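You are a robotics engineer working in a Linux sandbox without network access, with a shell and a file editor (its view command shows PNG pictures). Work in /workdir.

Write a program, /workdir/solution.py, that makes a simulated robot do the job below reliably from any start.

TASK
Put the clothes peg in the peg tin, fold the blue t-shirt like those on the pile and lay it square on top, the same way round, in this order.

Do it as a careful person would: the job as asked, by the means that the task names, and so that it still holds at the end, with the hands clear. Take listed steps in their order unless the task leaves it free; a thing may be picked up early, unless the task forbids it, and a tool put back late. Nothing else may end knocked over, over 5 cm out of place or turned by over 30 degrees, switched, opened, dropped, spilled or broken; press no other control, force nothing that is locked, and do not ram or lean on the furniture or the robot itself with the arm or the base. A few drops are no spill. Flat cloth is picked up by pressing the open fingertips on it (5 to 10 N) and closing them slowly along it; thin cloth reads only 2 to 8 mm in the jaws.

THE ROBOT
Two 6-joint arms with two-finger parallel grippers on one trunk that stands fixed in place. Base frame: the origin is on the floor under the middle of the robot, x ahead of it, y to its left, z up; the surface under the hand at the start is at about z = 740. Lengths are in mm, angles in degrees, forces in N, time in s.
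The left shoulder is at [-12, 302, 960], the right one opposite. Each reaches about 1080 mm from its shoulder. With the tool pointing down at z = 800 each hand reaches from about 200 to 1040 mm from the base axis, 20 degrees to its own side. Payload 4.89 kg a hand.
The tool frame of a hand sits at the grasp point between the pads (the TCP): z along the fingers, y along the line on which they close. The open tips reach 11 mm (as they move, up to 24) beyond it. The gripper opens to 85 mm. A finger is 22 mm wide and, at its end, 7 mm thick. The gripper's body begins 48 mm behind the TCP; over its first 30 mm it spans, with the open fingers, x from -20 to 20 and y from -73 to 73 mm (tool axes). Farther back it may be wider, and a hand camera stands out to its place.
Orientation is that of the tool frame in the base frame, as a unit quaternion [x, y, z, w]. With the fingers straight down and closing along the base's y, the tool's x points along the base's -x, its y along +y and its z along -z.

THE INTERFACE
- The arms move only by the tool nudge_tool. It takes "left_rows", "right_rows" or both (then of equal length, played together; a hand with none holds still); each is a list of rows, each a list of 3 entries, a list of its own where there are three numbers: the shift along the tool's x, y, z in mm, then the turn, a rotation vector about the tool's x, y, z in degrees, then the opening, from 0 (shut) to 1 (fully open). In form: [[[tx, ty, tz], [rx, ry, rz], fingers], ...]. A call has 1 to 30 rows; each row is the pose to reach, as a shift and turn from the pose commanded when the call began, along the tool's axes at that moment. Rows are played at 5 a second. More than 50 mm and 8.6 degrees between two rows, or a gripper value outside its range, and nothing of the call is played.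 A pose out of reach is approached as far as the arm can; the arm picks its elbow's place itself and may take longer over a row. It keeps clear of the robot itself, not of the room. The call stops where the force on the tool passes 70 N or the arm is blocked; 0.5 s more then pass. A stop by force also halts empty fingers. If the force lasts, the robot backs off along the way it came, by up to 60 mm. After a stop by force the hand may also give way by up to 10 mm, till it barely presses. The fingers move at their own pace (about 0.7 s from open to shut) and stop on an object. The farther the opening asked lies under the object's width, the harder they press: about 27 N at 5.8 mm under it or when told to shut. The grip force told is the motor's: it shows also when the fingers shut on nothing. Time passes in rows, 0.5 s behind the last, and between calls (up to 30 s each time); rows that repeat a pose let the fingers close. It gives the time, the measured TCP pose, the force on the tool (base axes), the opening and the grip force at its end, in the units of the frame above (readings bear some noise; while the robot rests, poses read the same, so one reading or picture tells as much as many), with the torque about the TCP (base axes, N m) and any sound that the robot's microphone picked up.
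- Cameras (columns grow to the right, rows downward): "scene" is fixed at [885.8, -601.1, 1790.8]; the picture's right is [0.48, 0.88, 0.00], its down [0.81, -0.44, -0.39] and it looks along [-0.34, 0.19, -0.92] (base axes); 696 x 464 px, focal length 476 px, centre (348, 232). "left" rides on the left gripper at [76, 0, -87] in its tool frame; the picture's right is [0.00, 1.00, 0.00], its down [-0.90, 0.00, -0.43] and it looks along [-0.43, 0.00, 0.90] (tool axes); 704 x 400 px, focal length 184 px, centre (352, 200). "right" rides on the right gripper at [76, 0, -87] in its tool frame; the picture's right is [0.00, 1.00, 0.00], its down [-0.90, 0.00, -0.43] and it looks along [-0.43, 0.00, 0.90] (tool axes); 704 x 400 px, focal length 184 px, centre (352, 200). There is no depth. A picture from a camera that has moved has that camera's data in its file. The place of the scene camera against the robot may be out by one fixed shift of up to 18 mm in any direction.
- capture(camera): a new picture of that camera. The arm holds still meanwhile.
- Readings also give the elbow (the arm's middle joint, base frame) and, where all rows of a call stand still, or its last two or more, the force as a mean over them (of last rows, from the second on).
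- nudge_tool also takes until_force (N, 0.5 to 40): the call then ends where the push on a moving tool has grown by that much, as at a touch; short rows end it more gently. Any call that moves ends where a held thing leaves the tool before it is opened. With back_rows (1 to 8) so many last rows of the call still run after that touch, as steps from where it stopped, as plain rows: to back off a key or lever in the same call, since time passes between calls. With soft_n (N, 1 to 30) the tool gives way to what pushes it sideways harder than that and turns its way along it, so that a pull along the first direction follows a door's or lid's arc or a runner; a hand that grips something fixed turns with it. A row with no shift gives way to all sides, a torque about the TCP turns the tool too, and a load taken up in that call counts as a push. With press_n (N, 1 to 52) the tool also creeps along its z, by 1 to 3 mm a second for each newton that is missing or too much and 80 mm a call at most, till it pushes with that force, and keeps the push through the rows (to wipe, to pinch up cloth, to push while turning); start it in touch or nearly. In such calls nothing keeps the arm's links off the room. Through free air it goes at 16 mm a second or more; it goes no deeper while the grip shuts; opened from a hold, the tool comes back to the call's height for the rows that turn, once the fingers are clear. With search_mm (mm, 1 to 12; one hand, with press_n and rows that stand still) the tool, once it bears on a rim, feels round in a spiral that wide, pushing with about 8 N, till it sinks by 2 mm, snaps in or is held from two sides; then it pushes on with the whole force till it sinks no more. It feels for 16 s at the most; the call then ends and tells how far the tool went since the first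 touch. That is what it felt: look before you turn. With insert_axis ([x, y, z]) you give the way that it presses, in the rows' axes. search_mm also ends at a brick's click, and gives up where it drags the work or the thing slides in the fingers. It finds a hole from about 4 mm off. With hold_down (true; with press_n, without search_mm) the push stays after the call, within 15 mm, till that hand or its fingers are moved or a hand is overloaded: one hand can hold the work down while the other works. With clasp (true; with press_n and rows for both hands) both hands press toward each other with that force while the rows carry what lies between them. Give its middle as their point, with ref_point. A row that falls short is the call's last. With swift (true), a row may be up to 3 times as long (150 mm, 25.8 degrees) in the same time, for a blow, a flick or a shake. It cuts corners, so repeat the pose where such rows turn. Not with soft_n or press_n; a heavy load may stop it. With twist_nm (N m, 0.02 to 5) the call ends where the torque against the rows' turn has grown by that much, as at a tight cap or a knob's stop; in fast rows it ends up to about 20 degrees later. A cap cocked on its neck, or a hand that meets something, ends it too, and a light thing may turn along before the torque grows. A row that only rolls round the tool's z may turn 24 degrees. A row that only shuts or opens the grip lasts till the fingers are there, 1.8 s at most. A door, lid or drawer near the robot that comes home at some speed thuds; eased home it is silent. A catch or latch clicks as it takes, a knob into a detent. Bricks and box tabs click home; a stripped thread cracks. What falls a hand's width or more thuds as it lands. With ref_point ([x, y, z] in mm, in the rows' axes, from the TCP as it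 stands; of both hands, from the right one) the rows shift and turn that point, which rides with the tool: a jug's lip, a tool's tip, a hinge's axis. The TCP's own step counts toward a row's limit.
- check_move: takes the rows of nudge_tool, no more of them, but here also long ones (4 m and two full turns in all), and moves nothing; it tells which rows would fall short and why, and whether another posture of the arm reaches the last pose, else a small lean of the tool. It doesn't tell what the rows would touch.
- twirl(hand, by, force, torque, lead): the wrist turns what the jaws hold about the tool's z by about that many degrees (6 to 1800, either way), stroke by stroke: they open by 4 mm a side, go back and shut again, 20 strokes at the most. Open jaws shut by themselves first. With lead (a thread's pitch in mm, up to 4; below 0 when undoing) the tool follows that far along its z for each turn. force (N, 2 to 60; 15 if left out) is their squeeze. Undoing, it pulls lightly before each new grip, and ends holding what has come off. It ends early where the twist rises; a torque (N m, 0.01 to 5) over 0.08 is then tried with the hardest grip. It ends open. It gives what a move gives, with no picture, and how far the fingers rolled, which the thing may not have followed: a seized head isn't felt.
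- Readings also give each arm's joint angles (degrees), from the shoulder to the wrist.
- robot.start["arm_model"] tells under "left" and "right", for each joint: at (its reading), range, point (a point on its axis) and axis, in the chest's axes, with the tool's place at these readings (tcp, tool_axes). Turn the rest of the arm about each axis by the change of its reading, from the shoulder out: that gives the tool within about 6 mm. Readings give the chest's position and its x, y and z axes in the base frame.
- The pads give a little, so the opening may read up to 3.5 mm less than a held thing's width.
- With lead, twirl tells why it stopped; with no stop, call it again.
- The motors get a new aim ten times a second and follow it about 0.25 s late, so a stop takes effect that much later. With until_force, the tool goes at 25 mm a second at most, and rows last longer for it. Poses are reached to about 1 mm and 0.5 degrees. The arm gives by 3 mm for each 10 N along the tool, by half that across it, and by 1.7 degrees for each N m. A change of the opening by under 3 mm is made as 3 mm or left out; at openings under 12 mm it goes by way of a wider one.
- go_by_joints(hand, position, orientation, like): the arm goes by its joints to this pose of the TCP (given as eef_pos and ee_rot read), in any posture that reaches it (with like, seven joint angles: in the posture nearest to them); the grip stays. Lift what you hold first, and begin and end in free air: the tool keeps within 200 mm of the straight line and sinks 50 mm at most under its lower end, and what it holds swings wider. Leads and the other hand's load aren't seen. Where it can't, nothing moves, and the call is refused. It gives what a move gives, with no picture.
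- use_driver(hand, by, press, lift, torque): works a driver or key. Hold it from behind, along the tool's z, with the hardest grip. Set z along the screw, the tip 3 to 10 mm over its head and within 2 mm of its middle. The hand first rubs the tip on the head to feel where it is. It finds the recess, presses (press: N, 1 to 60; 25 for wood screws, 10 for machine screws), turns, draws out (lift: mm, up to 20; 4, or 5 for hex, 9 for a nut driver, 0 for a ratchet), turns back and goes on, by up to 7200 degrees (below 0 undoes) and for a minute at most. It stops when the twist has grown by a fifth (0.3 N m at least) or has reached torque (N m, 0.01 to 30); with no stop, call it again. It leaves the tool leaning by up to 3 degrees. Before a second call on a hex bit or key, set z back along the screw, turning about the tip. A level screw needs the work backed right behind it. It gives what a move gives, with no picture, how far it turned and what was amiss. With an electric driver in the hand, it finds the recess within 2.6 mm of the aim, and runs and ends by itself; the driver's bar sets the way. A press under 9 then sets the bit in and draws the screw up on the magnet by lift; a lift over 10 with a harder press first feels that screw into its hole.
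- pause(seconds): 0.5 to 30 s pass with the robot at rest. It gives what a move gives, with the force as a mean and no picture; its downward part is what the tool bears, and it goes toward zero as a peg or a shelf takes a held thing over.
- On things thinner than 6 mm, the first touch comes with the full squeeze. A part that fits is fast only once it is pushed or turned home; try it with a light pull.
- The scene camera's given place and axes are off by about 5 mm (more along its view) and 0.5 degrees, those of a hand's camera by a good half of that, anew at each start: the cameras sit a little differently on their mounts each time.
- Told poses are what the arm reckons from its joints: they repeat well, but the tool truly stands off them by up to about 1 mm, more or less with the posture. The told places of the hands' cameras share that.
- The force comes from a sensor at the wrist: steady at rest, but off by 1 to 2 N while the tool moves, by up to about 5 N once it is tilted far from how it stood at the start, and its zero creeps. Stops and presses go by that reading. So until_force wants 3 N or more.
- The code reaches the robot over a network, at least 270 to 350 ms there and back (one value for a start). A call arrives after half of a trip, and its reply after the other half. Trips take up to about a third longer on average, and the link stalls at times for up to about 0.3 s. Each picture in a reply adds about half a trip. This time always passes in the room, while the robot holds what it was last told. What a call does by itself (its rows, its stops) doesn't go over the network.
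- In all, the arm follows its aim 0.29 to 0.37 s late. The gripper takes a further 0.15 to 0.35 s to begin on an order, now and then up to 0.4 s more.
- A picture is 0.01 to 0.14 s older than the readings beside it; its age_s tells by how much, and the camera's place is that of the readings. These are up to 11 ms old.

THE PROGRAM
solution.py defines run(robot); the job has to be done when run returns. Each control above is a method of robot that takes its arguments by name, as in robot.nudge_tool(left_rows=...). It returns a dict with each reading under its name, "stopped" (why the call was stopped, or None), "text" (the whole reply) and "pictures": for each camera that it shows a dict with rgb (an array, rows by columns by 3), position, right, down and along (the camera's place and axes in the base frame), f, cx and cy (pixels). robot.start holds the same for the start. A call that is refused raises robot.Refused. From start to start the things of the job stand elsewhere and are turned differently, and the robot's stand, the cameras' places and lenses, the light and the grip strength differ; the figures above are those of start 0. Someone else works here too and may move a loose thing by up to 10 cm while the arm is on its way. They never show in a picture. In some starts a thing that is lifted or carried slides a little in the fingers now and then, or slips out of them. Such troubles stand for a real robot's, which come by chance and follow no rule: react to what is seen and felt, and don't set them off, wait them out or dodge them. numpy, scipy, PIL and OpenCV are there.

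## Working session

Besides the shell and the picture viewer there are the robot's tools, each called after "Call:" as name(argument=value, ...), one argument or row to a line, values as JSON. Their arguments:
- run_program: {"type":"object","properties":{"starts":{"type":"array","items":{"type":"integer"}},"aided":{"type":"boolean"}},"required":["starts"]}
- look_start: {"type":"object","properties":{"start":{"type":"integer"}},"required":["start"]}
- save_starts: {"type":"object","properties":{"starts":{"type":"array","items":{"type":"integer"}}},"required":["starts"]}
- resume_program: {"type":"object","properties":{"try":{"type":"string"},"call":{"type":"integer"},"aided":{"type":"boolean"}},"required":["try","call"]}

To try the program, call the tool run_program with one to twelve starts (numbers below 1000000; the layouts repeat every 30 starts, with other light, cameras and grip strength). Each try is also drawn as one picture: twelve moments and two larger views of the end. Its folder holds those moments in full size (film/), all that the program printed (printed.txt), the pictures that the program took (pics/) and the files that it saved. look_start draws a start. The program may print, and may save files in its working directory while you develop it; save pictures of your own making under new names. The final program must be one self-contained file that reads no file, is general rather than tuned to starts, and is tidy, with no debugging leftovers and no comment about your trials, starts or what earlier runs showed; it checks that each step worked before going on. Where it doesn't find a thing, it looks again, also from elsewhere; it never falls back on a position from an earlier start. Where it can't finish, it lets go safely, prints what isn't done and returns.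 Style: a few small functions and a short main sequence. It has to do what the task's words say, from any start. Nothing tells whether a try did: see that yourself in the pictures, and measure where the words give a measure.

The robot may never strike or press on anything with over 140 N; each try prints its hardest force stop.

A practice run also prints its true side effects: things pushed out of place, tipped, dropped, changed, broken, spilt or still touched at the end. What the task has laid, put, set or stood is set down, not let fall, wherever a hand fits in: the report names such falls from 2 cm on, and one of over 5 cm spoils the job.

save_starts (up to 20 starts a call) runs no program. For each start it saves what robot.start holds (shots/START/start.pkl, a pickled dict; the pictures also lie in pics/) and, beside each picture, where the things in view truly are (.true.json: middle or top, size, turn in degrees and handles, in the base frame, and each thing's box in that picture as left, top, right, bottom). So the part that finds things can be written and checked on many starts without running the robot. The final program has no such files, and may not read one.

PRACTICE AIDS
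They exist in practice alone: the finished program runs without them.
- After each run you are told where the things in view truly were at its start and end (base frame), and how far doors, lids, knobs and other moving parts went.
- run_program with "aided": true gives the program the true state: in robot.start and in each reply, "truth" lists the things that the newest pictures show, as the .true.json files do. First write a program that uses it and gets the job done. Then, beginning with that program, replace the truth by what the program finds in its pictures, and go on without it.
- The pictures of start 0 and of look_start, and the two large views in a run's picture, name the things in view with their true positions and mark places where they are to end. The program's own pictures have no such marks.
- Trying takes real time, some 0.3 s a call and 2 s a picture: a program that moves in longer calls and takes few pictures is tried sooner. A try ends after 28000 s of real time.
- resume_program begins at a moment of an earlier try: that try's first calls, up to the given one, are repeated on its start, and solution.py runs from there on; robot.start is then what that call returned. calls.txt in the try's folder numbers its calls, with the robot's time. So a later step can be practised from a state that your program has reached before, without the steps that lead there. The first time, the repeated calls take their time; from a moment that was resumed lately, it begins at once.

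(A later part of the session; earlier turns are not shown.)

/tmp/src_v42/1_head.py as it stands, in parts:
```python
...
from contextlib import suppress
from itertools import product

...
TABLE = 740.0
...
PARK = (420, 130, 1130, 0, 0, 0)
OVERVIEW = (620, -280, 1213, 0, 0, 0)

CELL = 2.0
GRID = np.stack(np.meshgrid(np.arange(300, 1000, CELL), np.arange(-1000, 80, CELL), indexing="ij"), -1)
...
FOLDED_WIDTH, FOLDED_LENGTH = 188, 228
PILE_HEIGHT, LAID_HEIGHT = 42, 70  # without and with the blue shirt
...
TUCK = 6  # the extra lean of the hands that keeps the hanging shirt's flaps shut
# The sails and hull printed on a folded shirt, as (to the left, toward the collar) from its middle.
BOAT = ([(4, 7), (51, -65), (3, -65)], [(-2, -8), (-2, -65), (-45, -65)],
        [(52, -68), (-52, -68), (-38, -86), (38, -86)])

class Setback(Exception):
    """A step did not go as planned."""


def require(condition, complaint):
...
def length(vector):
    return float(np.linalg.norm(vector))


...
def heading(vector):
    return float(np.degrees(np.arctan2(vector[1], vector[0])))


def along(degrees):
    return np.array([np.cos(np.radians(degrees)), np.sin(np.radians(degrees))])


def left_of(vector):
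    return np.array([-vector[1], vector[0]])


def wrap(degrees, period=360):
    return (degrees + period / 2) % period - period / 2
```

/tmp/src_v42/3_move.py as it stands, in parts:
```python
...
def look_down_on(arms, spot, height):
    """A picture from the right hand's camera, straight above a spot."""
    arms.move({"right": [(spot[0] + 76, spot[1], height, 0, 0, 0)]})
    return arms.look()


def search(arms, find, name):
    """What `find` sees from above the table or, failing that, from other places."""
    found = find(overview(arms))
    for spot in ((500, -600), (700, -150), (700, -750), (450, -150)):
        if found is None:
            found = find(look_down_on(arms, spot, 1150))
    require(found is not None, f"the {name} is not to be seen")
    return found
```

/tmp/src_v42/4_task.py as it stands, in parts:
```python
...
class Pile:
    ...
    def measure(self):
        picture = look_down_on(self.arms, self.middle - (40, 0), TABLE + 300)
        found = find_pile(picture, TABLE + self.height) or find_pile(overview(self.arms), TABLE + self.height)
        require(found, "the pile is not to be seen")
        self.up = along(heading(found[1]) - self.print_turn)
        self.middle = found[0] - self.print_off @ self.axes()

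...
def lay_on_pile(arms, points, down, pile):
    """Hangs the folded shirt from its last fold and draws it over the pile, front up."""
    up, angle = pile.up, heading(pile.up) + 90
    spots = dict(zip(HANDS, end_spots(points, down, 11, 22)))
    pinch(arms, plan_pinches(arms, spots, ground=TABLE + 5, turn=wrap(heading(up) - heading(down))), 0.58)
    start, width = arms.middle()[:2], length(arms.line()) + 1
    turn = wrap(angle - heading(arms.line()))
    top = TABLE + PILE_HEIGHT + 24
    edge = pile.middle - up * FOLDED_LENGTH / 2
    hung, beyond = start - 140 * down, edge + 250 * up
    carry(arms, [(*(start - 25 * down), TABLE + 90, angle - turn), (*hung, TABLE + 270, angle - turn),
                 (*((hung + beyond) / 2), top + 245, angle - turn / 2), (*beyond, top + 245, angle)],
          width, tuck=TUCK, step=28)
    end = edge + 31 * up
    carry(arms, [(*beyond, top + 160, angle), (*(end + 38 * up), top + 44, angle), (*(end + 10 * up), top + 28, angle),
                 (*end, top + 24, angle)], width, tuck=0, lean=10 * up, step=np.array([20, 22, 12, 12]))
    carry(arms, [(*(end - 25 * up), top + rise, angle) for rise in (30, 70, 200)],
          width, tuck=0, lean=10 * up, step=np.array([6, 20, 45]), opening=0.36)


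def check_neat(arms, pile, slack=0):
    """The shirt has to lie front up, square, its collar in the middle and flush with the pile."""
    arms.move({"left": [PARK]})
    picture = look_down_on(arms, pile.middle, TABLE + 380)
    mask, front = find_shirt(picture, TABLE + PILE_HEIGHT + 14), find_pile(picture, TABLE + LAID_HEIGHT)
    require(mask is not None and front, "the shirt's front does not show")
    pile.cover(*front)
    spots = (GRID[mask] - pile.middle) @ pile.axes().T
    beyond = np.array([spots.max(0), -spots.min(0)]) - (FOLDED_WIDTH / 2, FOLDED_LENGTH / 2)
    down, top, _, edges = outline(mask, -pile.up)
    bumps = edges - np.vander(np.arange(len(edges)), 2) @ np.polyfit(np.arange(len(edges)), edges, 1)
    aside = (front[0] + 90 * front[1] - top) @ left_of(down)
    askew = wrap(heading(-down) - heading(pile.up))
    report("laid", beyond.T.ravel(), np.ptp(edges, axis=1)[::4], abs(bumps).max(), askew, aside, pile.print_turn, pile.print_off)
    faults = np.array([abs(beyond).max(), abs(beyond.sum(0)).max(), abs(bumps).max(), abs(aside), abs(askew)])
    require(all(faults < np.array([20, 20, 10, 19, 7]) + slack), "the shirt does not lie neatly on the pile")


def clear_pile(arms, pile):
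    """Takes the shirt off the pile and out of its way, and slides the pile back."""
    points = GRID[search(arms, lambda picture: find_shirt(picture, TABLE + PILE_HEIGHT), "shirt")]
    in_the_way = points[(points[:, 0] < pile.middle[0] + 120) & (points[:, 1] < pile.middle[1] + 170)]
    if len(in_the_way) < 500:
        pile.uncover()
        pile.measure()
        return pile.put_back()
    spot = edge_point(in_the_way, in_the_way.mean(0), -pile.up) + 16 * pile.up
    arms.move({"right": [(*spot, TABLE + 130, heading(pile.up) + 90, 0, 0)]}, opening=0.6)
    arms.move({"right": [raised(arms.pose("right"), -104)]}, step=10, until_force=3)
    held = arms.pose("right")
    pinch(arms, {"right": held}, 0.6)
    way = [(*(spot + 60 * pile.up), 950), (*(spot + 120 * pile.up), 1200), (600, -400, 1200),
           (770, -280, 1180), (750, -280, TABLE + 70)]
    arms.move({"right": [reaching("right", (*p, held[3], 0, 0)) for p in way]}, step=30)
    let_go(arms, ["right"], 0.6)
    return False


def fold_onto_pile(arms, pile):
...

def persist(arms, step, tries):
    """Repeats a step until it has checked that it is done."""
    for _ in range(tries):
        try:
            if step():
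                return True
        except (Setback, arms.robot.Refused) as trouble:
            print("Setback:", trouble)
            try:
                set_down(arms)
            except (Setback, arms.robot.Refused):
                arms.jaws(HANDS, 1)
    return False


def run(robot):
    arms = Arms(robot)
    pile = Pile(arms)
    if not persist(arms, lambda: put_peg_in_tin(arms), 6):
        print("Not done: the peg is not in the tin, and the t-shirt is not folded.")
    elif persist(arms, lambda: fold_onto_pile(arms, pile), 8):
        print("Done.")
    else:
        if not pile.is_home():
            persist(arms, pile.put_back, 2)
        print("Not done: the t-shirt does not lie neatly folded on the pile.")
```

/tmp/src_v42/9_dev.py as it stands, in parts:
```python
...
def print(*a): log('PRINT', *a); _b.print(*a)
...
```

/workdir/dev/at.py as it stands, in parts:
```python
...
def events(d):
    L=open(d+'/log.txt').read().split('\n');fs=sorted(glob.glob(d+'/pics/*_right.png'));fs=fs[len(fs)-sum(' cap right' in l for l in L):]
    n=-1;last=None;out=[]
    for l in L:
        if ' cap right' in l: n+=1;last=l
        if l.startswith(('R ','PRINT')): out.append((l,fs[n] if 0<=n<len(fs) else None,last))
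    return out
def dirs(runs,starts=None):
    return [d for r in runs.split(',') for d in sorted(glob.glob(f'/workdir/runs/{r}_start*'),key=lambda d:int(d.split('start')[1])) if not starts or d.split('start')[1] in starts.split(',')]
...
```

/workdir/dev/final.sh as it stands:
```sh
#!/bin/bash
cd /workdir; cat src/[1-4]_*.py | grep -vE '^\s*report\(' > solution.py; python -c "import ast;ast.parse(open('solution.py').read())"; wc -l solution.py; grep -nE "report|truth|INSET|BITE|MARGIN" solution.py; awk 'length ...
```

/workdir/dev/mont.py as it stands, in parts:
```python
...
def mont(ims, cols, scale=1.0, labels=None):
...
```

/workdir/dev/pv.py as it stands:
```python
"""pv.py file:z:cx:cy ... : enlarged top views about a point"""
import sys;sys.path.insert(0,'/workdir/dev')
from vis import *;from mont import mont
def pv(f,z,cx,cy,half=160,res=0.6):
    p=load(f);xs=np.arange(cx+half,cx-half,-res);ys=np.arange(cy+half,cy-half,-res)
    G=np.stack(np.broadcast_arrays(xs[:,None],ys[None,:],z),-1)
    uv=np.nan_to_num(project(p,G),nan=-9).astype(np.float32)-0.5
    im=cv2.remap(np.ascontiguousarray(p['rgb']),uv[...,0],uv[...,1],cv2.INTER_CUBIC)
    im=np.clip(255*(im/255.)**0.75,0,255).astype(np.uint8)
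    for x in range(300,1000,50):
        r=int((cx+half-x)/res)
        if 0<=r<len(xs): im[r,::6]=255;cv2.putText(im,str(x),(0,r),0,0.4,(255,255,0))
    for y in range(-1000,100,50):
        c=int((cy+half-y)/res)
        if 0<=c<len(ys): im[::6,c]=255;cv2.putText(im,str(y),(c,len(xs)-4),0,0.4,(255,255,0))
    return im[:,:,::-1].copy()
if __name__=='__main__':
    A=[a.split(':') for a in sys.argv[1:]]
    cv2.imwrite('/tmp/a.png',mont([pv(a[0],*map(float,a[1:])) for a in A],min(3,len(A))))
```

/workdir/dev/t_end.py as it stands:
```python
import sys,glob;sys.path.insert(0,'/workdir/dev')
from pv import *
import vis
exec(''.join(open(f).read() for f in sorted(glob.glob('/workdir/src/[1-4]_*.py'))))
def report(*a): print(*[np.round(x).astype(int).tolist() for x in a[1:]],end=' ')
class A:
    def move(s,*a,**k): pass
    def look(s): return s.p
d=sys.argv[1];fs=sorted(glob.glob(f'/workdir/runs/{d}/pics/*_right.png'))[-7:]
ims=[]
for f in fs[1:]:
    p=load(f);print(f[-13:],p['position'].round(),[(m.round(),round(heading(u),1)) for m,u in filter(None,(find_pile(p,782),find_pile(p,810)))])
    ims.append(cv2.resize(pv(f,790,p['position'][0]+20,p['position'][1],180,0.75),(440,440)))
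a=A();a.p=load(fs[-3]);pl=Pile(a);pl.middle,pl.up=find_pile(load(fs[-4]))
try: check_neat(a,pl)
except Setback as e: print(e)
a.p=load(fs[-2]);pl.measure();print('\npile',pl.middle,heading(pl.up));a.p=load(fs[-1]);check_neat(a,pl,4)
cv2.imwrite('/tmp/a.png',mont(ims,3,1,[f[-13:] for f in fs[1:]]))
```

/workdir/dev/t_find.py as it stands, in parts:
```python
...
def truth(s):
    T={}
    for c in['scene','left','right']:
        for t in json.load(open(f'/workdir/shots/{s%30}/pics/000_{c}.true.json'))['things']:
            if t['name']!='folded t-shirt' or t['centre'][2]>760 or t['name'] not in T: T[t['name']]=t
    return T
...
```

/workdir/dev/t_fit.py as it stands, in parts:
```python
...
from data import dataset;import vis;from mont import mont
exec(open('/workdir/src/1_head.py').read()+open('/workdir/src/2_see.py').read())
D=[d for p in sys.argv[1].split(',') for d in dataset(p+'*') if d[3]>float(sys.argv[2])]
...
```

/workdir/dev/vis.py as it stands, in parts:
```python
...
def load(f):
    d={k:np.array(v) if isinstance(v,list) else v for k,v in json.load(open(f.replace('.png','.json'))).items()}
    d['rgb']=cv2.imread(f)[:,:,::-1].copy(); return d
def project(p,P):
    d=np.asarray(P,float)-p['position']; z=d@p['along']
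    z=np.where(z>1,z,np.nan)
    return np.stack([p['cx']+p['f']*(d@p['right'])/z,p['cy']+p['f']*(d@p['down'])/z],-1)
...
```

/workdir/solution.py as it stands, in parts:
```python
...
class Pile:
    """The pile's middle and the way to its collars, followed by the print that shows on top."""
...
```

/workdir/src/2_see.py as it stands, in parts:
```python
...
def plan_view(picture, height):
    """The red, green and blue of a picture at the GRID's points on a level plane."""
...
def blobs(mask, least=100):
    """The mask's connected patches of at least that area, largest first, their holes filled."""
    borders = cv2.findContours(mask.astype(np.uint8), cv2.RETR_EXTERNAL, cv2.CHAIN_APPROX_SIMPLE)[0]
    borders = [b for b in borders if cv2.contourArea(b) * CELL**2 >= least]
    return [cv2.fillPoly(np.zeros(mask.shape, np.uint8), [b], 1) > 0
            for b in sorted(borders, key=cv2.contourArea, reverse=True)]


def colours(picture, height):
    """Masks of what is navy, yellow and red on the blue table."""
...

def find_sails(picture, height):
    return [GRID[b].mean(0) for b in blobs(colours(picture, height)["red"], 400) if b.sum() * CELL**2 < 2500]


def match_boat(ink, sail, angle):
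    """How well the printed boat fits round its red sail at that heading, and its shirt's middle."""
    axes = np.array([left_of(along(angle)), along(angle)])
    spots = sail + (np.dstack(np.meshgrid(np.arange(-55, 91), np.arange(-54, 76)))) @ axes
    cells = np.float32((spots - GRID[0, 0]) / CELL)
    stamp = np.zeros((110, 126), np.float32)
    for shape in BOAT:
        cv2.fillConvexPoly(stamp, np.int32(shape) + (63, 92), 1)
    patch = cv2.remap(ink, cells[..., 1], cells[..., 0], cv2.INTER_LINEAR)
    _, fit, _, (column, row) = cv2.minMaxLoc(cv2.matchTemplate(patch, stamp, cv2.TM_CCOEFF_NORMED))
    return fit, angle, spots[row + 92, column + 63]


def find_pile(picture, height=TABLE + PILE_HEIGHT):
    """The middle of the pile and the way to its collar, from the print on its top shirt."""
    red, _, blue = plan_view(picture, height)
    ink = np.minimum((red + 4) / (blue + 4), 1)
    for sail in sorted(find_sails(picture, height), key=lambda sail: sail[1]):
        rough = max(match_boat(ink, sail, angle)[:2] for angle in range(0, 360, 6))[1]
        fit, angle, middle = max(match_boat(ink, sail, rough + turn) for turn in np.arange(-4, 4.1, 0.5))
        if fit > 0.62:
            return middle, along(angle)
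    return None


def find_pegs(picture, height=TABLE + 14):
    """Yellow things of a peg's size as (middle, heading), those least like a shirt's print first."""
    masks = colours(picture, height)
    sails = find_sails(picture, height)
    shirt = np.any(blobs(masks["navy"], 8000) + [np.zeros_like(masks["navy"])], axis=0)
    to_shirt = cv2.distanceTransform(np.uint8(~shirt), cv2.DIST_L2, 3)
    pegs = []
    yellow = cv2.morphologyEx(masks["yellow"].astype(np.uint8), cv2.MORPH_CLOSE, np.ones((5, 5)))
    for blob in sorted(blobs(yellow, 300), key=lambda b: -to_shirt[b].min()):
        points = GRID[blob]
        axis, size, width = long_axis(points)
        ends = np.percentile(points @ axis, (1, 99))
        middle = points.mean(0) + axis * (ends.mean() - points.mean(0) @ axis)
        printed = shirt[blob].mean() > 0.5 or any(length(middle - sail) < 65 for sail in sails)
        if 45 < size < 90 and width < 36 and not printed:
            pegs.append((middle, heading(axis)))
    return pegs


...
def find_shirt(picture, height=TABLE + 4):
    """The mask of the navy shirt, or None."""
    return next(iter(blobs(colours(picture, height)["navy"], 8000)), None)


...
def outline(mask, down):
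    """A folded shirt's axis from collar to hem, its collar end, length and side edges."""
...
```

View /tmp/a.png

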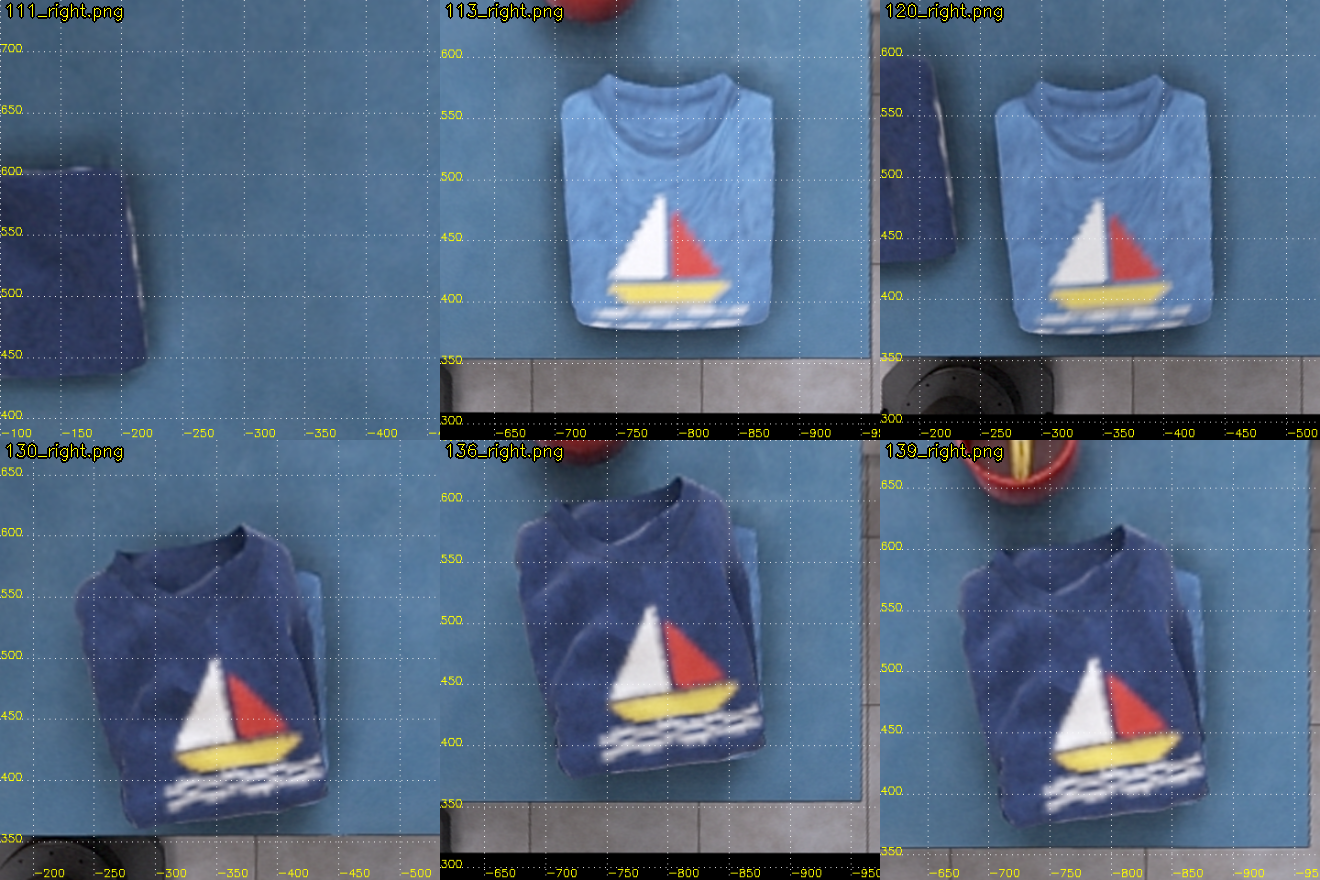

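```bash
cd /workdir; python - <<'E'
p='src/2_see.py'
s=open(p).read()
a=s.index("def find_sails");b=s.index("def find_pegs")
new='''def find_sails(picture, height):
    """Red patches of a printed sail's size; glare leaves them only a pale pink."""
    red, green, blue = plan_view(picture, height)
    pink = (red > 240) & (red > green + 10) & (red > blue + 10)
    masks = (colours(picture, height)["red"], pink)
    return [GRID[b].mean(0) for mask in masks for b in blobs(mask, 400) if b.sum() * CELL**2 < 2500]


def match_print(ink, shapes, sail, angle):
    """How well printed shapes fit round the red sail at that heading, and their shirt's middle."""
    axes = np.array([left_of(along(angle)), along(angle)])
    spots = sail + (np.dstack(np.meshgrid(np.arange(-55, 91), np.arange(-54, 76)))) @ axes
    cells = np.float32((spots - GRID[0, 0]) / CELL)
    stamp = np.zeros((110, 126), np.float32)
    for shape in shapes:
        cv2.fillConvexPoly(stamp, np.int32(shape) + (63, 92), 1)
    patch = cv2.remap(ink, cells[..., 1], cells[..., 0], cv2.INTER_LINEAR)
    _, fit, _, (column, row) = cv2.minMaxLoc(cv2.matchTemplate(patch, stamp, cv2.TM_CCOEFF_NORMED))
    return fit, angle, spots[row + 92, column + 63]


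def find_pile(picture, height=TABLE + PILE_HEIGHT):
    """The pile's middle and the way to its collar, from the boat on its top shirt or, in glare, the sail."""
    red, green, blue = plan_view(picture, height)
    prints = ((np.minimum((red + 4) / (blue + 4), 1), BOAT, 0.62), (np.clip(red - green, 0, 60), [RED_SAIL], 0.85))
    for (ink, shapes, least), sail in product(prints, sorted(find_sails(picture, height), key=lambda s: s[1])):
        rough = max(match_print(ink, shapes, sail, angle)[:2] for angle in range(0, 360, 6))[1]
        fit, angle, middle = max(match_print(ink, shapes, sail, rough + turn) for turn in np.arange(-4, 4.1, 0.5))
        if fit > least:
            return middle, along(angle)
    return None


'''
open(p,'w').write(s[:a]+new+s[b:])
p='src/1_head.py'
s=open(p).read()
old=s[s.index("BOAT = ("):s.index("\n\n\nclass Setback")]
s=s.replace(old,'''RED_SAIL = [(-2, -8), (-2, -65), (-45, -65)]
BOAT = (RED_SAIL, [(4, 7), (51, -65), (3, -65)], [(52, -68), (-52, -68), (-38, -86), (38, -86)])''')
open(p,'w').write(s)
E
cat > dev/t_p4.py <<'E'
import sys,json,glob,re,pickle;sys.path.insert(0,'/workdir/dev')
import vis
exec(''.join(open(f).read() for f in sorted(glob.glob('/workdir/src/[1-4]_*.py'))))
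cases=pickle.load(open('/tmp/cases.pkl','rb'));E={};F=[]
for kind,f,x,y,yaw in cases:
    p=vis.load(f);red,green,blue=plan_view(p,782);ink=np.clip(red-green,0,60);u=along(yaw+90);true=np.array([x,y])-17*left_of(u)-45*u
    best=None
    for sail in find_sails(p,782):
        rough=max(match_print(ink,[RED_SAIL],sail,a)[:2] for a in range(0,360,6))[1]
        fit,a,m=max(match_print(ink,[RED_SAIL],sail,rough+t) for t in np.arange(-4,4.1,0.5));d=m-(x,y)
        if length(sail-true)<30: best=best or (fit,d@u,d@left_of(u),wrap(a-yaw-90))
        else: F.append((round(fit,2),f[9:],sail.round().tolist(),round(a)))
    if best: E.setdefault(kind,[]).append(best)
    if kind=='glare' or not best or abs(best[3])>8: print(f[9:],best and np.round(best,2))
for k,e in E.items(): e=np.array(e);print(k,len(e),'fit',np.sort(e[:,0])[:4].round(2),e.mean(0).round(1),e.std(0).round(1),abs(e).max(0).round(1))
print(len(F));[print(x) for x in sorted(F)[::-1][:14]]
E
time python dev/t_p4.py
```

```text
runs/042_start2003/pics/161_right.png None
runs/042_start2003/pics/163_right.png None
runs/042_start2003/pics/165_right.png [ 0.85 -1.88  4.51 -1.5 ]
runs/042_start2003/pics/325_right.png None
runs/042_start2003/pics/327_right.png [ 0.74 -0.59 12.29  0.5 ]
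runs/042_start2003/pics/330_right.png [ 0.81 -2.36  5.02 -1.  ]
runs/042_start2003/pics/332_right.png None
runs/043_start2003/pics/005_right.png [ 0.89 -3.82  1.35 -2.  ]
runs/043_start2003/pics/007_right.png [ 0.82 -4.9   1.18 -1.  ]
runs/043_start2003/pics/009_right.png [ 0.85 -3.74  1.07 -2.5 ]
runs/043_start2003/pics/012_right.png [ 0.91 -5.57  1.08 -0.5 ]
runs/043_start2003/pics/015_right.png [ 0.85 -3.97  1.16 -2.  ]
runs/043_start2003/pics/017_right.png [ 0.95 -3.32  1.14 -1.  ]
start 103 fit [0.81 0.87 0.87 0.88] [ 0.9 -2.3  5.4  0.2] [0.  3.5 4.6 0.7] [ 1.  10.4 16.9  2. ]
over 35 fit [0.73 0.85 0.85 0.88] [0.9 1.2 8.8 0.4] [0.  3.  4.8 0.5] [ 1.   6.8 18.8  1. ]
measure 63 fit [0.86 0.86 0.87 0.88] [ 0.9  0.2  0.5 -0.7] [0.  2.5 2.2 0.6] [1.  8.5 7.  2.5]
glare 9 fit [0.74 0.81 0.82 0.85] [ 0.9 -3.4  3.2 -1.2] [0.1 1.4 3.5 0.9] [ 1.   5.6 12.3  2.5]
55
(0.9, 'shots/3041/pics/000_right.png', [521.0, -20.0], 186)
(0.89, 'runs/028_start31/pics/124_right.png', [670.0, -801.0], 54)
(0.87, 'shots/1024/pics/000_right.png', [670.0, -746.0], 54)
(0.86, 'shots/18/pics/000_right.png', [669.0, -718.0], 54)
(0.86, 'shots/13/pics/000_right.png', [666.0, -736.0], 54)
(0.86, 'shots/1022/pics/000_right.png', [673.0, -729.0], 55)
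(0.85, 'shots/3053/pics/000_right.png', [672.0, -750.0], 54)
(0.85, 'shots/3052/pics/000_right.png', [672.0, -709.0], 54)
(0.85, 'shots/1005/pics/000_right.png', [661.0, -743.0], 55)
(0.84, 'shots/2/pics/000_right.png', [664.0, -728.0], 54)
(0.84, 'shots/1007/pics/000_right.png', [654.0, -741.0], 54)
(0.83, 'shots/4/pics/000_right.png', [663.0, -757.0], 59)
(0.83, 'shots/3046/pics/000_right.png', [656.0, -719.0], 264)
(0.81, 'shots/3033/pics/000_right.png', [657.0, -734.0], 55)
real	0m31.568s
user	0m31.898s
sys	0m0.401s
```

```bash
cd /workdir; python - <<'E'
p='src/2_see.py'
s=open(p).read()
s=s.replace("(np.clip(red - green, 0, 60), [RED_SAIL], 0.85))","(np.minimum(255 - green, 60), [RED_SAIL], 0.7))")
open(p,'w').write(s)
p='src/3_move.py'
s=open(p).read()
s=s.replace("for spot in ((500, -600), (700, -150), (700, -750), (450, -150)):","for spot in ((500, -600), (520, -820), (700, -750), (700, -150), (450, -150)):")
open(p,'w').write(s)
p='src/4_task.py'
s=open(p).read()
old=s[s.index("        picture = look_down_on(self.arms, self.middle - (40, 0)"):s.index("        self.up = along(heading(found[1])")]
s=s.replace(old,'''        find = partial(find_pile, height=TABLE + self.height)
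        found = find(look_down_on(self.arms, self.middle - (40, 0), TABLE + 300)) or search(self.arms, find, "pile")
''')
s=s.replace("search(arms, lambda picture: find_shirt(picture, TABLE + PILE_HEIGHT), \"shirt\")","search(arms, partial(find_shirt, height=TABLE + PILE_HEIGHT), \"shirt\")")
open(p,'w').write(s)
p='src/1_head.py'
s=open(p).read()
s=s.replace("from itertools import product","from functools import partial\nfrom itertools import product")
open(p,'w').write(s)
E
sed -i 's/ink=np.clip(red-green,0,60)/ink=np.minimum(255-green,60)/; s/ or abs(best\[3\])>8//' dev/t_p4.py; python dev/t_p4.py | head -24;  python dev/t_p3.py | grep -v "^('over\|^('start"
cat > dev/t_navy.py <<'E'
import sys,json,glob,re,pickle;sys.path.insert(0,'/workdir/dev')
import vis
from mont import mont
exec(''.join(open(f).read() for f in sorted(glob.glob('/workdir/src/[1-4]_*.py'))))
ims=[]
for f in sys.argv[1:]:
    p=vis.load(f);im=plan_view(p,760).transpose(1,2,0).astype(np.uint8).copy();m=colours(p,760)
    r,g,b=plan_view(p,760);bl=(b-r>0.2*(b+8))&(b>22);hue=(g-r)/np.maximum(b-r,1)
    print(f,np.percentile(hue[bl],70).round(2),np.percentile(hue[bl&(b<250)],70).round(2))
    cv2.drawContours(im,cv2.findContours(np.uint8(m['navy']),1,2)[0],-1,(255,0,255),1)
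    ims.append(im[::-1,::-1,::-1].copy())
cv2.imwrite('/tmp/a.png',mont(ims,3,1,[f[-13:] for f in sys.argv[1:]]))
E
python dev/t_navy.py runs/043_start2003/pics/0{05,07,12,17}_right.png runs/042_start2003/pics/{134,161}_right.png
```

```text
runs/042_start2003/pics/161_right.png None
runs/042_start2003/pics/163_right.png None
runs/042_start2003/pics/165_right.png [ 0.86 -2.01  4.93 -1.  ]
runs/042_start2003/pics/325_right.png None
runs/042_start2003/pics/327_right.png [ 0.75 -0.59 12.29  0.5 ]
runs/042_start2003/pics/330_right.png [ 0.82 -2.36  5.02 -1.  ]
runs/042_start2003/pics/332_right.png None
runs/043_start2003/pics/005_right.png [ 0.89 -3.82  1.35 -2.  ]
runs/043_start2003/pics/007_right.png [ 0.82 -4.9   1.18 -1.  ]
runs/043_start2003/pics/009_right.png [ 0.85 -3.74  1.07 -2.5 ]
runs/043_start2003/pics/012_right.png [ 0.91 -3.7  -0.83 -4.  ]
runs/043_start2003/pics/015_right.png [ 0.86 -3.97  1.16 -2.  ]
runs/043_start2003/pics/017_right.png [ 0.93 -3.19  0.73 -1.5 ]
start 103 fit [0.09 0.11 0.12 0.16] [ 0.4 -8.8  0.7  0.6] [ 0.2 15.2 16.8 33.3] [  0.9  87.8  66.7 157.5]
over 35 fit [0.09 0.1  0.1  0.12] [ 0.3 -5.8  4.3  3.4] [ 0.2 15.2 12.1 28.1] [  0.9  75.4  57.1 120. ]
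measure 63 fit [0.   0.   0.09 0.1 ] [ 0.2 -5.  -2.6  1.5] [ 0.2  4.9  9.4 13.2] [ 0.9 31.5 66.8 93.5]
glare 9 fit [0.75 0.82 0.82 0.85] [ 0.9 -3.1  3.  -1.6] [0.  1.2 3.8 1.2] [ 0.9  4.9 12.3  4. ]
55
(0.56, 'runs/042_start2003/pics/165_right.png', [438.0, -982.0], 184)
(0.52, 'runs/042_start2003/pics/330_right.png', [443.0, -985.0], 184)
(0.44, 'runs/043_start2003/pics/015_right.png', [460.0, -982.0], 184)
(0.43, 'runs/042_start2003/pics/330_right.png', [475.0, -978.0], 88)
(0.42, 'runs/043_start2003/pics/005_right.png', [423.0, -991.0], 171)
(0.41, 'runs/043_start2003/pics/012_right.png', [450.0, -971.0], 185)
start 103 [-0.4  4.5  1.4] [3.6 4.2 0.8] [ 8.8 15.4  3. ]
over 35 [2.  7.1 1.8] [3.  4.5 0.7] [ 7.4 15.7  3. ]
measure 63 [1.2 0.7 0.7] [2.3 2.2 0.6] [7.  7.2 2.5]
glare 10 [43.7 25.3 15.5] [93.5 46.9 34.1] [231.7 119.2  84.5]
('glare', '/workdir/runs/042_start2003/pics/161_right.png', 498, -810, None)
('glare', '/workdir/runs/042_start2003/pics/163_right.png', 498, -810, None)
('glare', '/workdir/runs/042_start2003/pics/325_right.png', 498, -810, array([230., 119.,  84.]))
('glare', '/workdir/runs/042_start2003/pics/327_right.png', 498, -810, array([232., 119.,  83.]))
('glare', '/workdir/runs/042_start2003/pics/332_right.png', 498, -810, None)
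runs/043_start2003/pics/005_right.png 0.59 0.55
runs/043_start2003/pics/007_right.png 0.78 0.53
runs/043_start2003/pics/012_right.png 0.76 0.55
runs/043_start2003/pics/017_right.png 0.56 0.54
runs/042_start2003/pics/134_right.png 0.56 0.52
runs/042_start2003/pics/161_right.png 0.71 0.52
```

View /tmp/a.png

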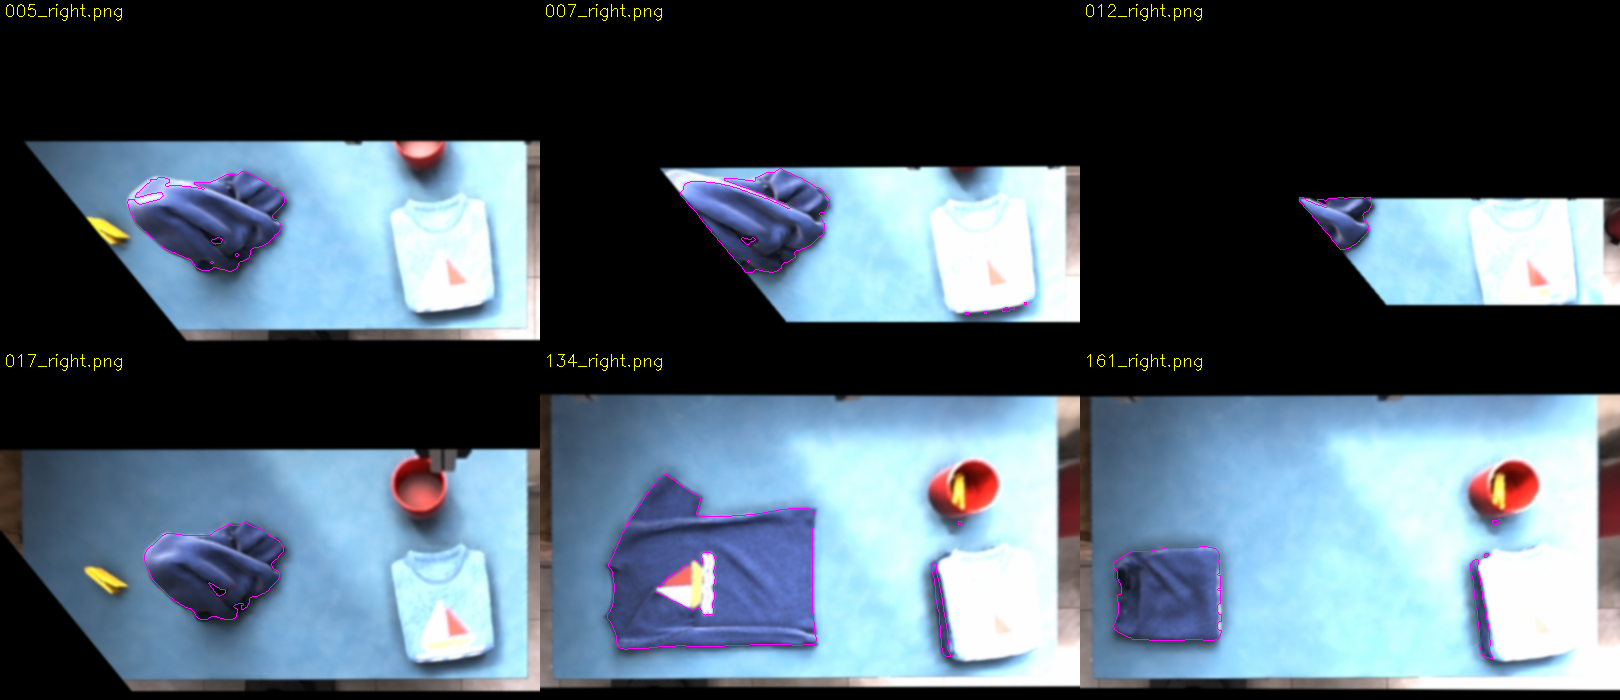

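```bash
cd /workdir; python - <<'E'
p='src/2_see.py'
s=open(p).read()
s=s.replace('''    masks = (colours(picture, height)["red"], pink)
    return [GRID[b].mean(0) for mask in masks for b in blobs(mask, 400) if b.sum() * CELL**2 < 2500]
''','''    return [GRID[b].mean(0) for b in blobs(pink | colours(picture, height)["red"], 400) if b.sum() * CELL**2 < 2500]
''')
open(p,'w').write(s)
E
python dev/t_p3.py | grep -v "^('over.*array\|^('start.*array"
cat > dev/t_side.py <<'E'
import sys,glob,re;sys.path.insert(0,'/workdir/dev')
from at import events,dirs
import vis
exec(''.join(open(f).read() for f in sorted(glob.glob('/workdir/src/[1-4]_*.py'))))
def show(name,p,m,u):
    mask=find_shirt(p,TABLE+56);s=(GRID[mask]-m)@np.array([left_of(u),u]).T
    rows=[np.percentile(s[abs(s[:,1]-r)<12,0],(100,0))*(1,-1)-94.5 for r in (75,0,-70)]
    down,top,_,edges=outline(mask,-u);f=find_pile(p,810)
    print(name,'L/R far,mid,near',np.round(rows).astype(int).tolist(),'askew',round(wrap(heading(-down)-heading(u))),'print',f and round(wrap(heading(f[1])-heading(u))),'ends',round(s[:,1].max()-114),round(-s[:,1].min()-114))
for r in ('028','036'):
  for d in dirs(r):
    for l,f,cap in events(d):
        if l.startswith('R laid'):
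            m=re.findall(r'\((-?\d+), (-?\d+), (-?\d+)\)',cap)
            if not m or float(m[0][1])<-600: continue
            try: show(d[14:]+' '+f[-13:-10],vis.load(f),np.array(m[0][:2],float),along(float(m[0][2])+90))
            except Exception as e: print(d[14:],e)
for d in ('042_start2001','042_start2002'):
    fs=sorted(glob.glob(f'/workdir/runs/{d}/pics/*_right.png'));show(d,vis.load(fs[-3]),*find_pile(vis.load(fs[-4])))
E
python dev/t_side.py
```

```text
start 102 [-0.4  4.5  1.4] [3.5 4.3 0.8] [ 8.8 15.5  3. ]
over 35 [2.1 7.1 1.8] [2.9 4.6 0.7] [ 7.4 15.7  3. ]
measure 63 [1.2 0.7 0.7] [2.4 2.2 0.6] [7.  7.2 2.5]
glare 9 [-2.8  3.1 -1.2] [1.6 3.7 1.4] [ 4.9 12.3  4. ]
('start', '/workdir/shots/3023/pics/000_right.png', 498.0, -809.0, None)
('glare', '/workdir/runs/042_start2003/pics/161_right.png', 498, -810, None)
('glare', '/workdir/runs/042_start2003/pics/163_right.png', 498, -810, None)
('glare', '/workdir/runs/042_start2003/pics/325_right.png', 498, -810, None)
('glare', '/workdir/runs/042_start2003/pics/332_right.png', 498, -810, None)
028_start25 158 L/R far,mid,near [[-10, 5], [-7, 6], [-13, 2]] askew -1 print 1 ends -9 20
028_start25 387 L/R far,mid,near [[-94, -15], [5, -1], [3, 0]] askew 1 print 12 ends -32 24
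028_start27 index -1 is out of bounds for axis 0 with size 0
028_start28 index -1 is out of bounds for axis 0 with size 0
028_start30 160 L/R far,mid,near [[-24, -17], [7, -4], [-3, -5]] askew 5 print 6 ends -35 36
028_start31 index -1 is out of bounds for axis 0 with size 0
028_start32 251 L/R far,mid,near [[-31, -12], [6, 4], [-6, 2]] askew 3 print -2 ends -28 25
028_start33 139 L/R far,mid,near [[7, -17], [7, -13], [-2, -14]] askew 5 print 6 ends -17 19
028_start35 147 L/R far,mid,near [[-38, -23], [-8, 11], [-15, 8]] askew 1 print 3 ends -43 25
028_start36 index -1 is out of bounds for axis 0 with size 0
036_start37 127 L/R far,mid,near [[7, -12], [3, -12], [-6, -16]] askew 1 print 2 ends -8 8
036_start38 191 L/R far,mid,near [[2, -15], [3, -12], [-5, -16]] askew 1 print 4 ends -16 13
036_start39 143 L/R far,mid,near [[-3, -26], [8, -22], [6, -21]] askew 0 print 2 ends -25 10
036_start39 319 L/R far,mid,near [[0, -9], [-1, -15], [-1, -18]] askew -1 print 0 ends -10 8
036_start40 168 L/R far,mid,near [[3, 1], [-4, -4], [-7, -13]] askew -2 print 2 ends -10 -6
036_start41 158 L/R far,mid,near [[-2, -17], [-5, -15], [-14, -14]] askew 4 print 6 ends -2 5
036_start42 127 L/R far,mid,near [[2, -4], [0, -8], [-7, -11]] askew 0 print 4 ends -14 4
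036_start43 143 L/R far,mid,near [[-5, -3], [-4, -7], [-9, -11]] askew 0 print 3 ends -6 5
036_start45 130 L/R far,mid,near [[-21, -18], [-7, -3], [-2, -17]] askew -9 print -15 ends -27 10
036_start45 231 L/R far,mid,near [[9, -10], [2, -11], [4, -23]] askew -4 print -5 ends -16 13
036_start46 153 L/R far,mid,near [[18, -8], [12, -10], [-2, -12]] askew 4 print 6 ends -6 4
036_start47 139 L/R far,mid,near [[7, -6], [1, -4], [-12, -5]] askew 4 print 5 ends -12 7
036_start48 182 L/R far,mid,near [[4, -19], [0, -19], [-3, -22]] askew -1 print 3 ends -25 19
042_start2001 L/R far,mid,near [[16, -26], [7, -17], [-6, -14]] askew 7 print 6 ends 6 -2
042_start2002 L/R far,mid,near [[-3, 4], [-5, -2], [-10, -7]] askew 0 print 1 ends 2 -1
```

```bash
cd /workdir; cat > dev/t_aside.py <<'E'
import sys,glob,re;sys.path.insert(0,'/workdir/dev')
from at import events,dirs
import vis
exec(''.join(open(f).read() for f in sorted(glob.glob('/workdir/src/[1-4]_*.py'))))
for d in dirs('036')+dirs('028'):
    for l,f,cap in events(d):
        if l.startswith('R laid'):
            m=re.findall(r'\((-?\d+), (-?\d+), (-?\d+)\)',cap)
            if not m or float(m[0][1])<-600: continue
            try:
                p=vis.load(f);u=along(float(m[0][2])+90);mask=find_shirt(p,796);front=find_pile(p,810)
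                down,top,_,edges=outline(mask,-u)
                neck=np.array(eval(re.search(r'\]\] (\[[^\]]*\])',cap).group(1)))[:2];q=np.array(eval(cap[cap.rindex('[['):]))[:,:2]
                sp=(q-np.array(m[0][:2],float))@np.array([left_of(u),u]).T
                print(d[14:],'aside',round((front[0]+90*front[1]-top)@left_of(down)),'mid',round((front[0]-top)@left_of(down)),'true',round((neck-q.mean(0))@left_of(down)),'neck-outline',round((neck-top)@left_of(down)),'corners',sp.round().astype(int).tolist())
            except Exception as e: print(d[14:],repr(e)[:50])
E
python dev/t_aside.py
```

```text
036_start37 aside 11 mid 13 true -5 neck-outline -8 corners [[-75, -111], [-76, 95], [103, 79], [84, -112]]
036_start38 aside -7 mid -1 true -14 neck-outline -15 corners [[-74, -116], [-76, 86], [98, 73], [81, -109]]
036_start39 aside 18 mid 20 true -8 neck-outline 1 corners [[-87, -117], [-73, 64], [89, 70], [92, -121]]
036_start39 aside 12 mid 15 true -9 neck-outline 4 corners [[-84, -112], [-94, 65], [69, 91], [89, -102]]
036_start40 aside 2 mid 10 true 4 neck-outline 4 corners [[-85, -109], [-93, 79], [102, 87], [82, -104]]
036_start41 aside 8 mid 12 true -6 neck-outline -8 corners [[-79, -104], [-69, 108], [97, 75], [75, -108]]
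036_start42 aside 10 mid 17 true -3 neck-outline 0 corners [[-84, -103], [-83, 90], [93, 83], [76, -111]]
036_start43 aside 4 mid 8 true -3 neck-outline -3 corners [[-87, -111], [-86, 90], [89, 86], [89, -99]]
036_start45 aside 22 mid 13 true 12 neck-outline 11 corners [[-80, 70], [69, 80], [91, -112], [-72, -119]]
036_start45 aside 15 mid 14 true 2 neck-outline 6 corners [[-90, 76], [96, 79], [86, -108], [-71, -114]]
036_start46 aside 5 mid 8 true -9 neck-outline -4 corners [[-83, -109], [-83, 87], [103, 79], [81, -110]]
036_start47 aside 16 mid 17 true -12 neck-outline -12 corners [[-94, -106], [-78, 87], [96, 77], [75, -113]]
036_start48 aside 1 mid 8 true -9 neck-outline -5 corners [[-72, -114], [-78, 78], [89, 80], [85, -114]]
028_start25 aside -4 mid -1 true -6 neck-outline -2 corners [[-99, -127], [-106, 79], [81, 75], [79, -126]]
028_start25 aside -9 mid 7 true -23 neck-outline -17 corners [[-98, -132], [-81, 68], [74, 62], [94, -142]]
028_start27 aside 6 mid 10 true -2 neck-outline -1 corners [[-101, -161], [-96, 26], [85, 21], [76, -153]]
028_start28 aside 7 mid 15 true -4 neck-outline -5 corners [[-76, -155], [-78, 26], [97, 14], [99, -163]]
028_start30 aside 4 mid 7 true -10 neck-outline -9 corners [[-91, -134], [-80, 66], [101, 43], [72, -149]]
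028_start31 aside 25 mid 24 true 6 neck-outline 8 corners [[-90, -167], [-89, 29], [82, 14], [72, -160]]
028_start32 aside 23 mid 16 true -9 neck-outline 7 corners [[-93, -145], [-98, 54], [45, 87], [70, -148]]
028_start33 aside 11 mid 12 true 2 neck-outline 2 corners [[-77, -121], [-75, 88], [108, 62], [75, -128]]
028_start35 aside 8 mid 11 true -18 neck-outline -11 corners [[-94, -146], [-100, 53], [51, 75], [74, -148]]
028_start36 aside 9 mid 13 true -4 neck-outline -5 corners [[-84, -143], [-72, 54], [95, 32], [82, -150]]
```

```bash
cd /workdir; python - <<'E'
import sys,json,glob,re,pickle;sys.path.insert(0,'/workdir/dev')
import vis
exec(''.join(open(f).read() for f in sorted(glob.glob('/workdir/src/[1-4]_*.py'))))
print('t' in pickle.load(open('shots/3023/start.pkl','rb')))
p=vis.load('shots/3023/pics/000_right.png');red,green,blue=plan_view(p,782)
print(find_sails(p,782))
pink = (red > 240) & (red > green + 10) & (red > blue + 10);m=pink|colours(p,782)['red']
print([(GRID[b].mean(0).round(),b.sum()*4) for b in blobs(m,400)])
s=np.array([455,-830])
print(max(match_print(np.minimum((red + 4) / (blue + 4), 1),BOAT,s,a)[:2] for a in range(0,14)),max(match_print(np.minimum(255-green,60),[RED_SAIL],s,a)[:2] for a in range(0,14)))
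im=np.dstack([blue,green,red]).astype(np.uint8);cv2.drawContours(im,cv2.findContours(np.uint8(m),1,2)[0],-1,(0,255,0),1)
cv2.imwrite('/tmp/a.png',np.hstack([p['rgb'][:350,:,::-1],im[::-1,::-1]]))
E
```

```text
True
[]
[(array([ 451., -816.]), np.int64(2592))]
(0.7764483690261841, 9) (0.6208193302154541, 7)
```

View /tmp/a.png

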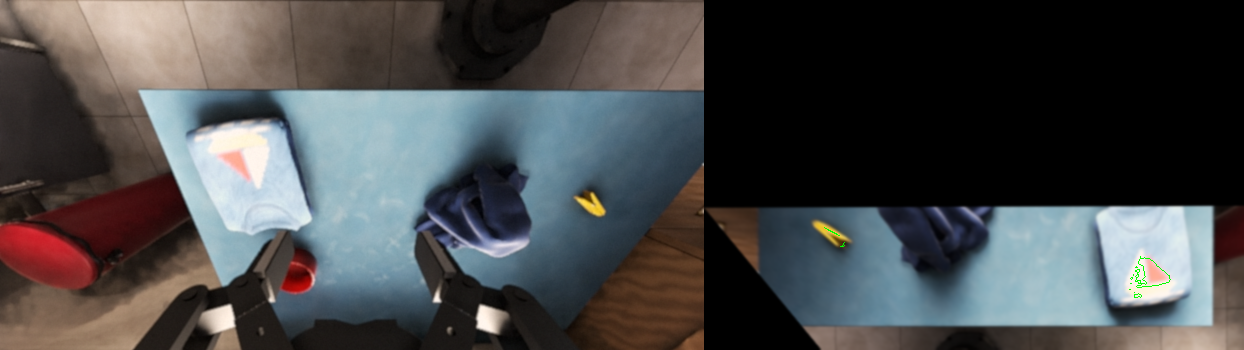

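```bash
cd /workdir; python - <<'E'
p='src/2_see.py'
s=open(p).read()
a=s.index("def find_sails");b=s.index("def match_print")
s=s[:a]+'''def below_white(picture, height):
    """How far each colour of the plan view stays below the picture's brightest."""
    return np.percentile(picture["rgb"], 99.5, axis=(0, 1))[:, None, None] - plan_view(picture, height)


def find_sails(picture, height):
    """Red patches of a printed sail's size; glare leaves them only a pale pink."""
    no_red, no_green, no_blue = below_white(picture, height)
    pink = (no_red < 15) & (no_green > no_red + 10) & (abs(no_blue - no_green) < 25)
    red = colours(picture, height)["red"]
    return [GRID[b].mean(0) for b in blobs(red, 400) + blobs(red | pink, 400) if b.sum() * CELL**2 < 2500]


'''+s[b:]
old=s[s.index("    red, green, blue = plan_view(picture, height)\n    prints"):s.index("    for (ink, shapes, least)")]
s=s.replace(old,'''    red, _, blue = plan_view(picture, height)
    prints = ((np.minimum((red + 4) / (blue + 4), 1), BOAT, 0.62),
              (np.float32(below_white(picture, height)[1].clip(0, 60)), [RED_SAIL], 0.7))
''')
open(p,'w').write(s)
p='src/4_task.py'
s=open(p).read()
s=s.replace("    up, angle = pile.up, heading(pile.up) + 90\n","    up = along(heading(pile.up) - DRIFT_TURN)\n    angle = heading(up) + 90\n")
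s=s.replace("    edge = pile.middle - up * FOLDED_LENGTH / 2\n","    edge = pile.middle - (DRIFT, FOLDED_LENGTH / 2) @ pile.axes()\n")
s=s.replace("np.array([20, 20, 10, 19, 7]) + slack","np.array([20, 20, 10, 25, 6]) + slack")
s=s.replace('''def persist(arms, step, tries):
    """Repeats a step until it has checked that it is done."""
    for _ in range(tries):
        try:
            if step():
''','''def persist(arms, step, tries, deadline=np.inf):
    """Repeats a step until it has checked that it is done."""
    for _ in range(tries):
        try:
            if arms.state["t"] < deadline and step():
''')
s=s.replace("fold_onto_pile(arms, pile), 8):","fold_onto_pile(arms, pile), 8, LAST_START):")
open(p,'w').write(s)
p='src/1_head.py'
s=open(p).read()
s=s.replace("# The sails and hull","DRIFT, DRIFT_TURN = 4, 1.5  # a shirt drawn over the pile comes to lie this far to the left\n# The sails and hull")
s=s.replace("OVERVIEW = (620, -280, 1213, 0, 0, 0)\n","OVERVIEW = (620, -280, 1213, 0, 0, 0)\nLAST_START = 1400  # after so many seconds the folding is not begun anew\n")
open(p,'w').write(s)
E
python dev/t_p3.py | grep -v "^('over.*array\|^('start.*array"
cat > dev/t_peg.py <<'E'
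import sys,json,glob,re,pickle,time;sys.path.insert(0,'/workdir/dev')
import vis
exec(''.join(open(f).read() for f in sorted(glob.glob('/workdir/src/[1-4]_*.py'))))
from t_find import truth
n=0
for d in sorted(glob.glob('/workdir/shots/*')):
    s=int(d.split('/')[-1]);T=truth(s);c=T['clothes peg']['centre']
    for cam in ('left','right'):
        p=vis.load(d+f'/pics/000_{cam}.png');uv=vis.project(p,np.array([[c[0]+45,c[1]-30,754.],[c[0]-45,c[1]+30,754.]]))
        if not(uv[:,1].max()<222 and uv.min()>5 and uv[:,0].max()<695): continue
        n+=1
        try: r=find_pegs(p)
        except Setback as e: print(s,cam,e);continue
        if not r or length(r[0][0]-c[:2])>22: print(s,cam,c,r)
print(n)
E
python dev/t_peg.py | cut -c1-150 | tail -30
```

```text
start 103 [-0.4  4.5  1.4] [3.6 4.3 0.8] [ 8.8 15.6  3. ]
over 35 [2.  7.1 1.8] [2.9 4.6 0.7] [ 6.7 15.7  3.5]
measure 63 [1.2 0.7 0.7] [2.4 2.2 0.6] [7.  7.2 2.5]
glare 9 [-2.9  2.9 -1.4] [1.8 3.8 1.5] [ 5.2 12.3  4.5]
('glare', '/workdir/runs/042_start2003/pics/161_right.png', 498, -810, None)
('glare', '/workdir/runs/042_start2003/pics/163_right.png', 498, -810, None)
('glare', '/workdir/runs/042_start2003/pics/325_right.png', 498, -810, None)
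('glare', '/workdir/runs/042_start2003/pics/332_right.png', 498, -810, None)
1069 right [510.0, -99.0, 748.0] []
228
```

```bash
cd /workdir; dev/final.sh; cp -r src /tmp/src_v44; cp solution.py /tmp/sol_044.py; python -m pyflakes solution.py 2>&1 | head; python - <<'E'
import numpy as np,sys
sys.path.insert(0,'.')
import solution as s
p=s.Pile(None);p.middle=np.array([500.,-350]);p.up=s.along(3)
print(p.middle - (s.DRIFT, s.FOLDED_LENGTH / 2) @ p.axes())
E
python dev/t_end.py 042_start2002 | tail -3; rm -rf __pycache__
```

```text
872 solution.py
python3.13: No module named pyflakes
[ 386.36557686 -359.96081715]
[-2, 4, 2, -1] [186, 184, 182, 178, 170, 168] 2 0 16 1 [-20, 31] 
pile [ 516.09505399 -823.55336123] -1.5000000000000002
[-3, 5, 5, -3] [188, 188, 184, 180, 172, 170] 2 -1 16 0 [-22, 32] 
```

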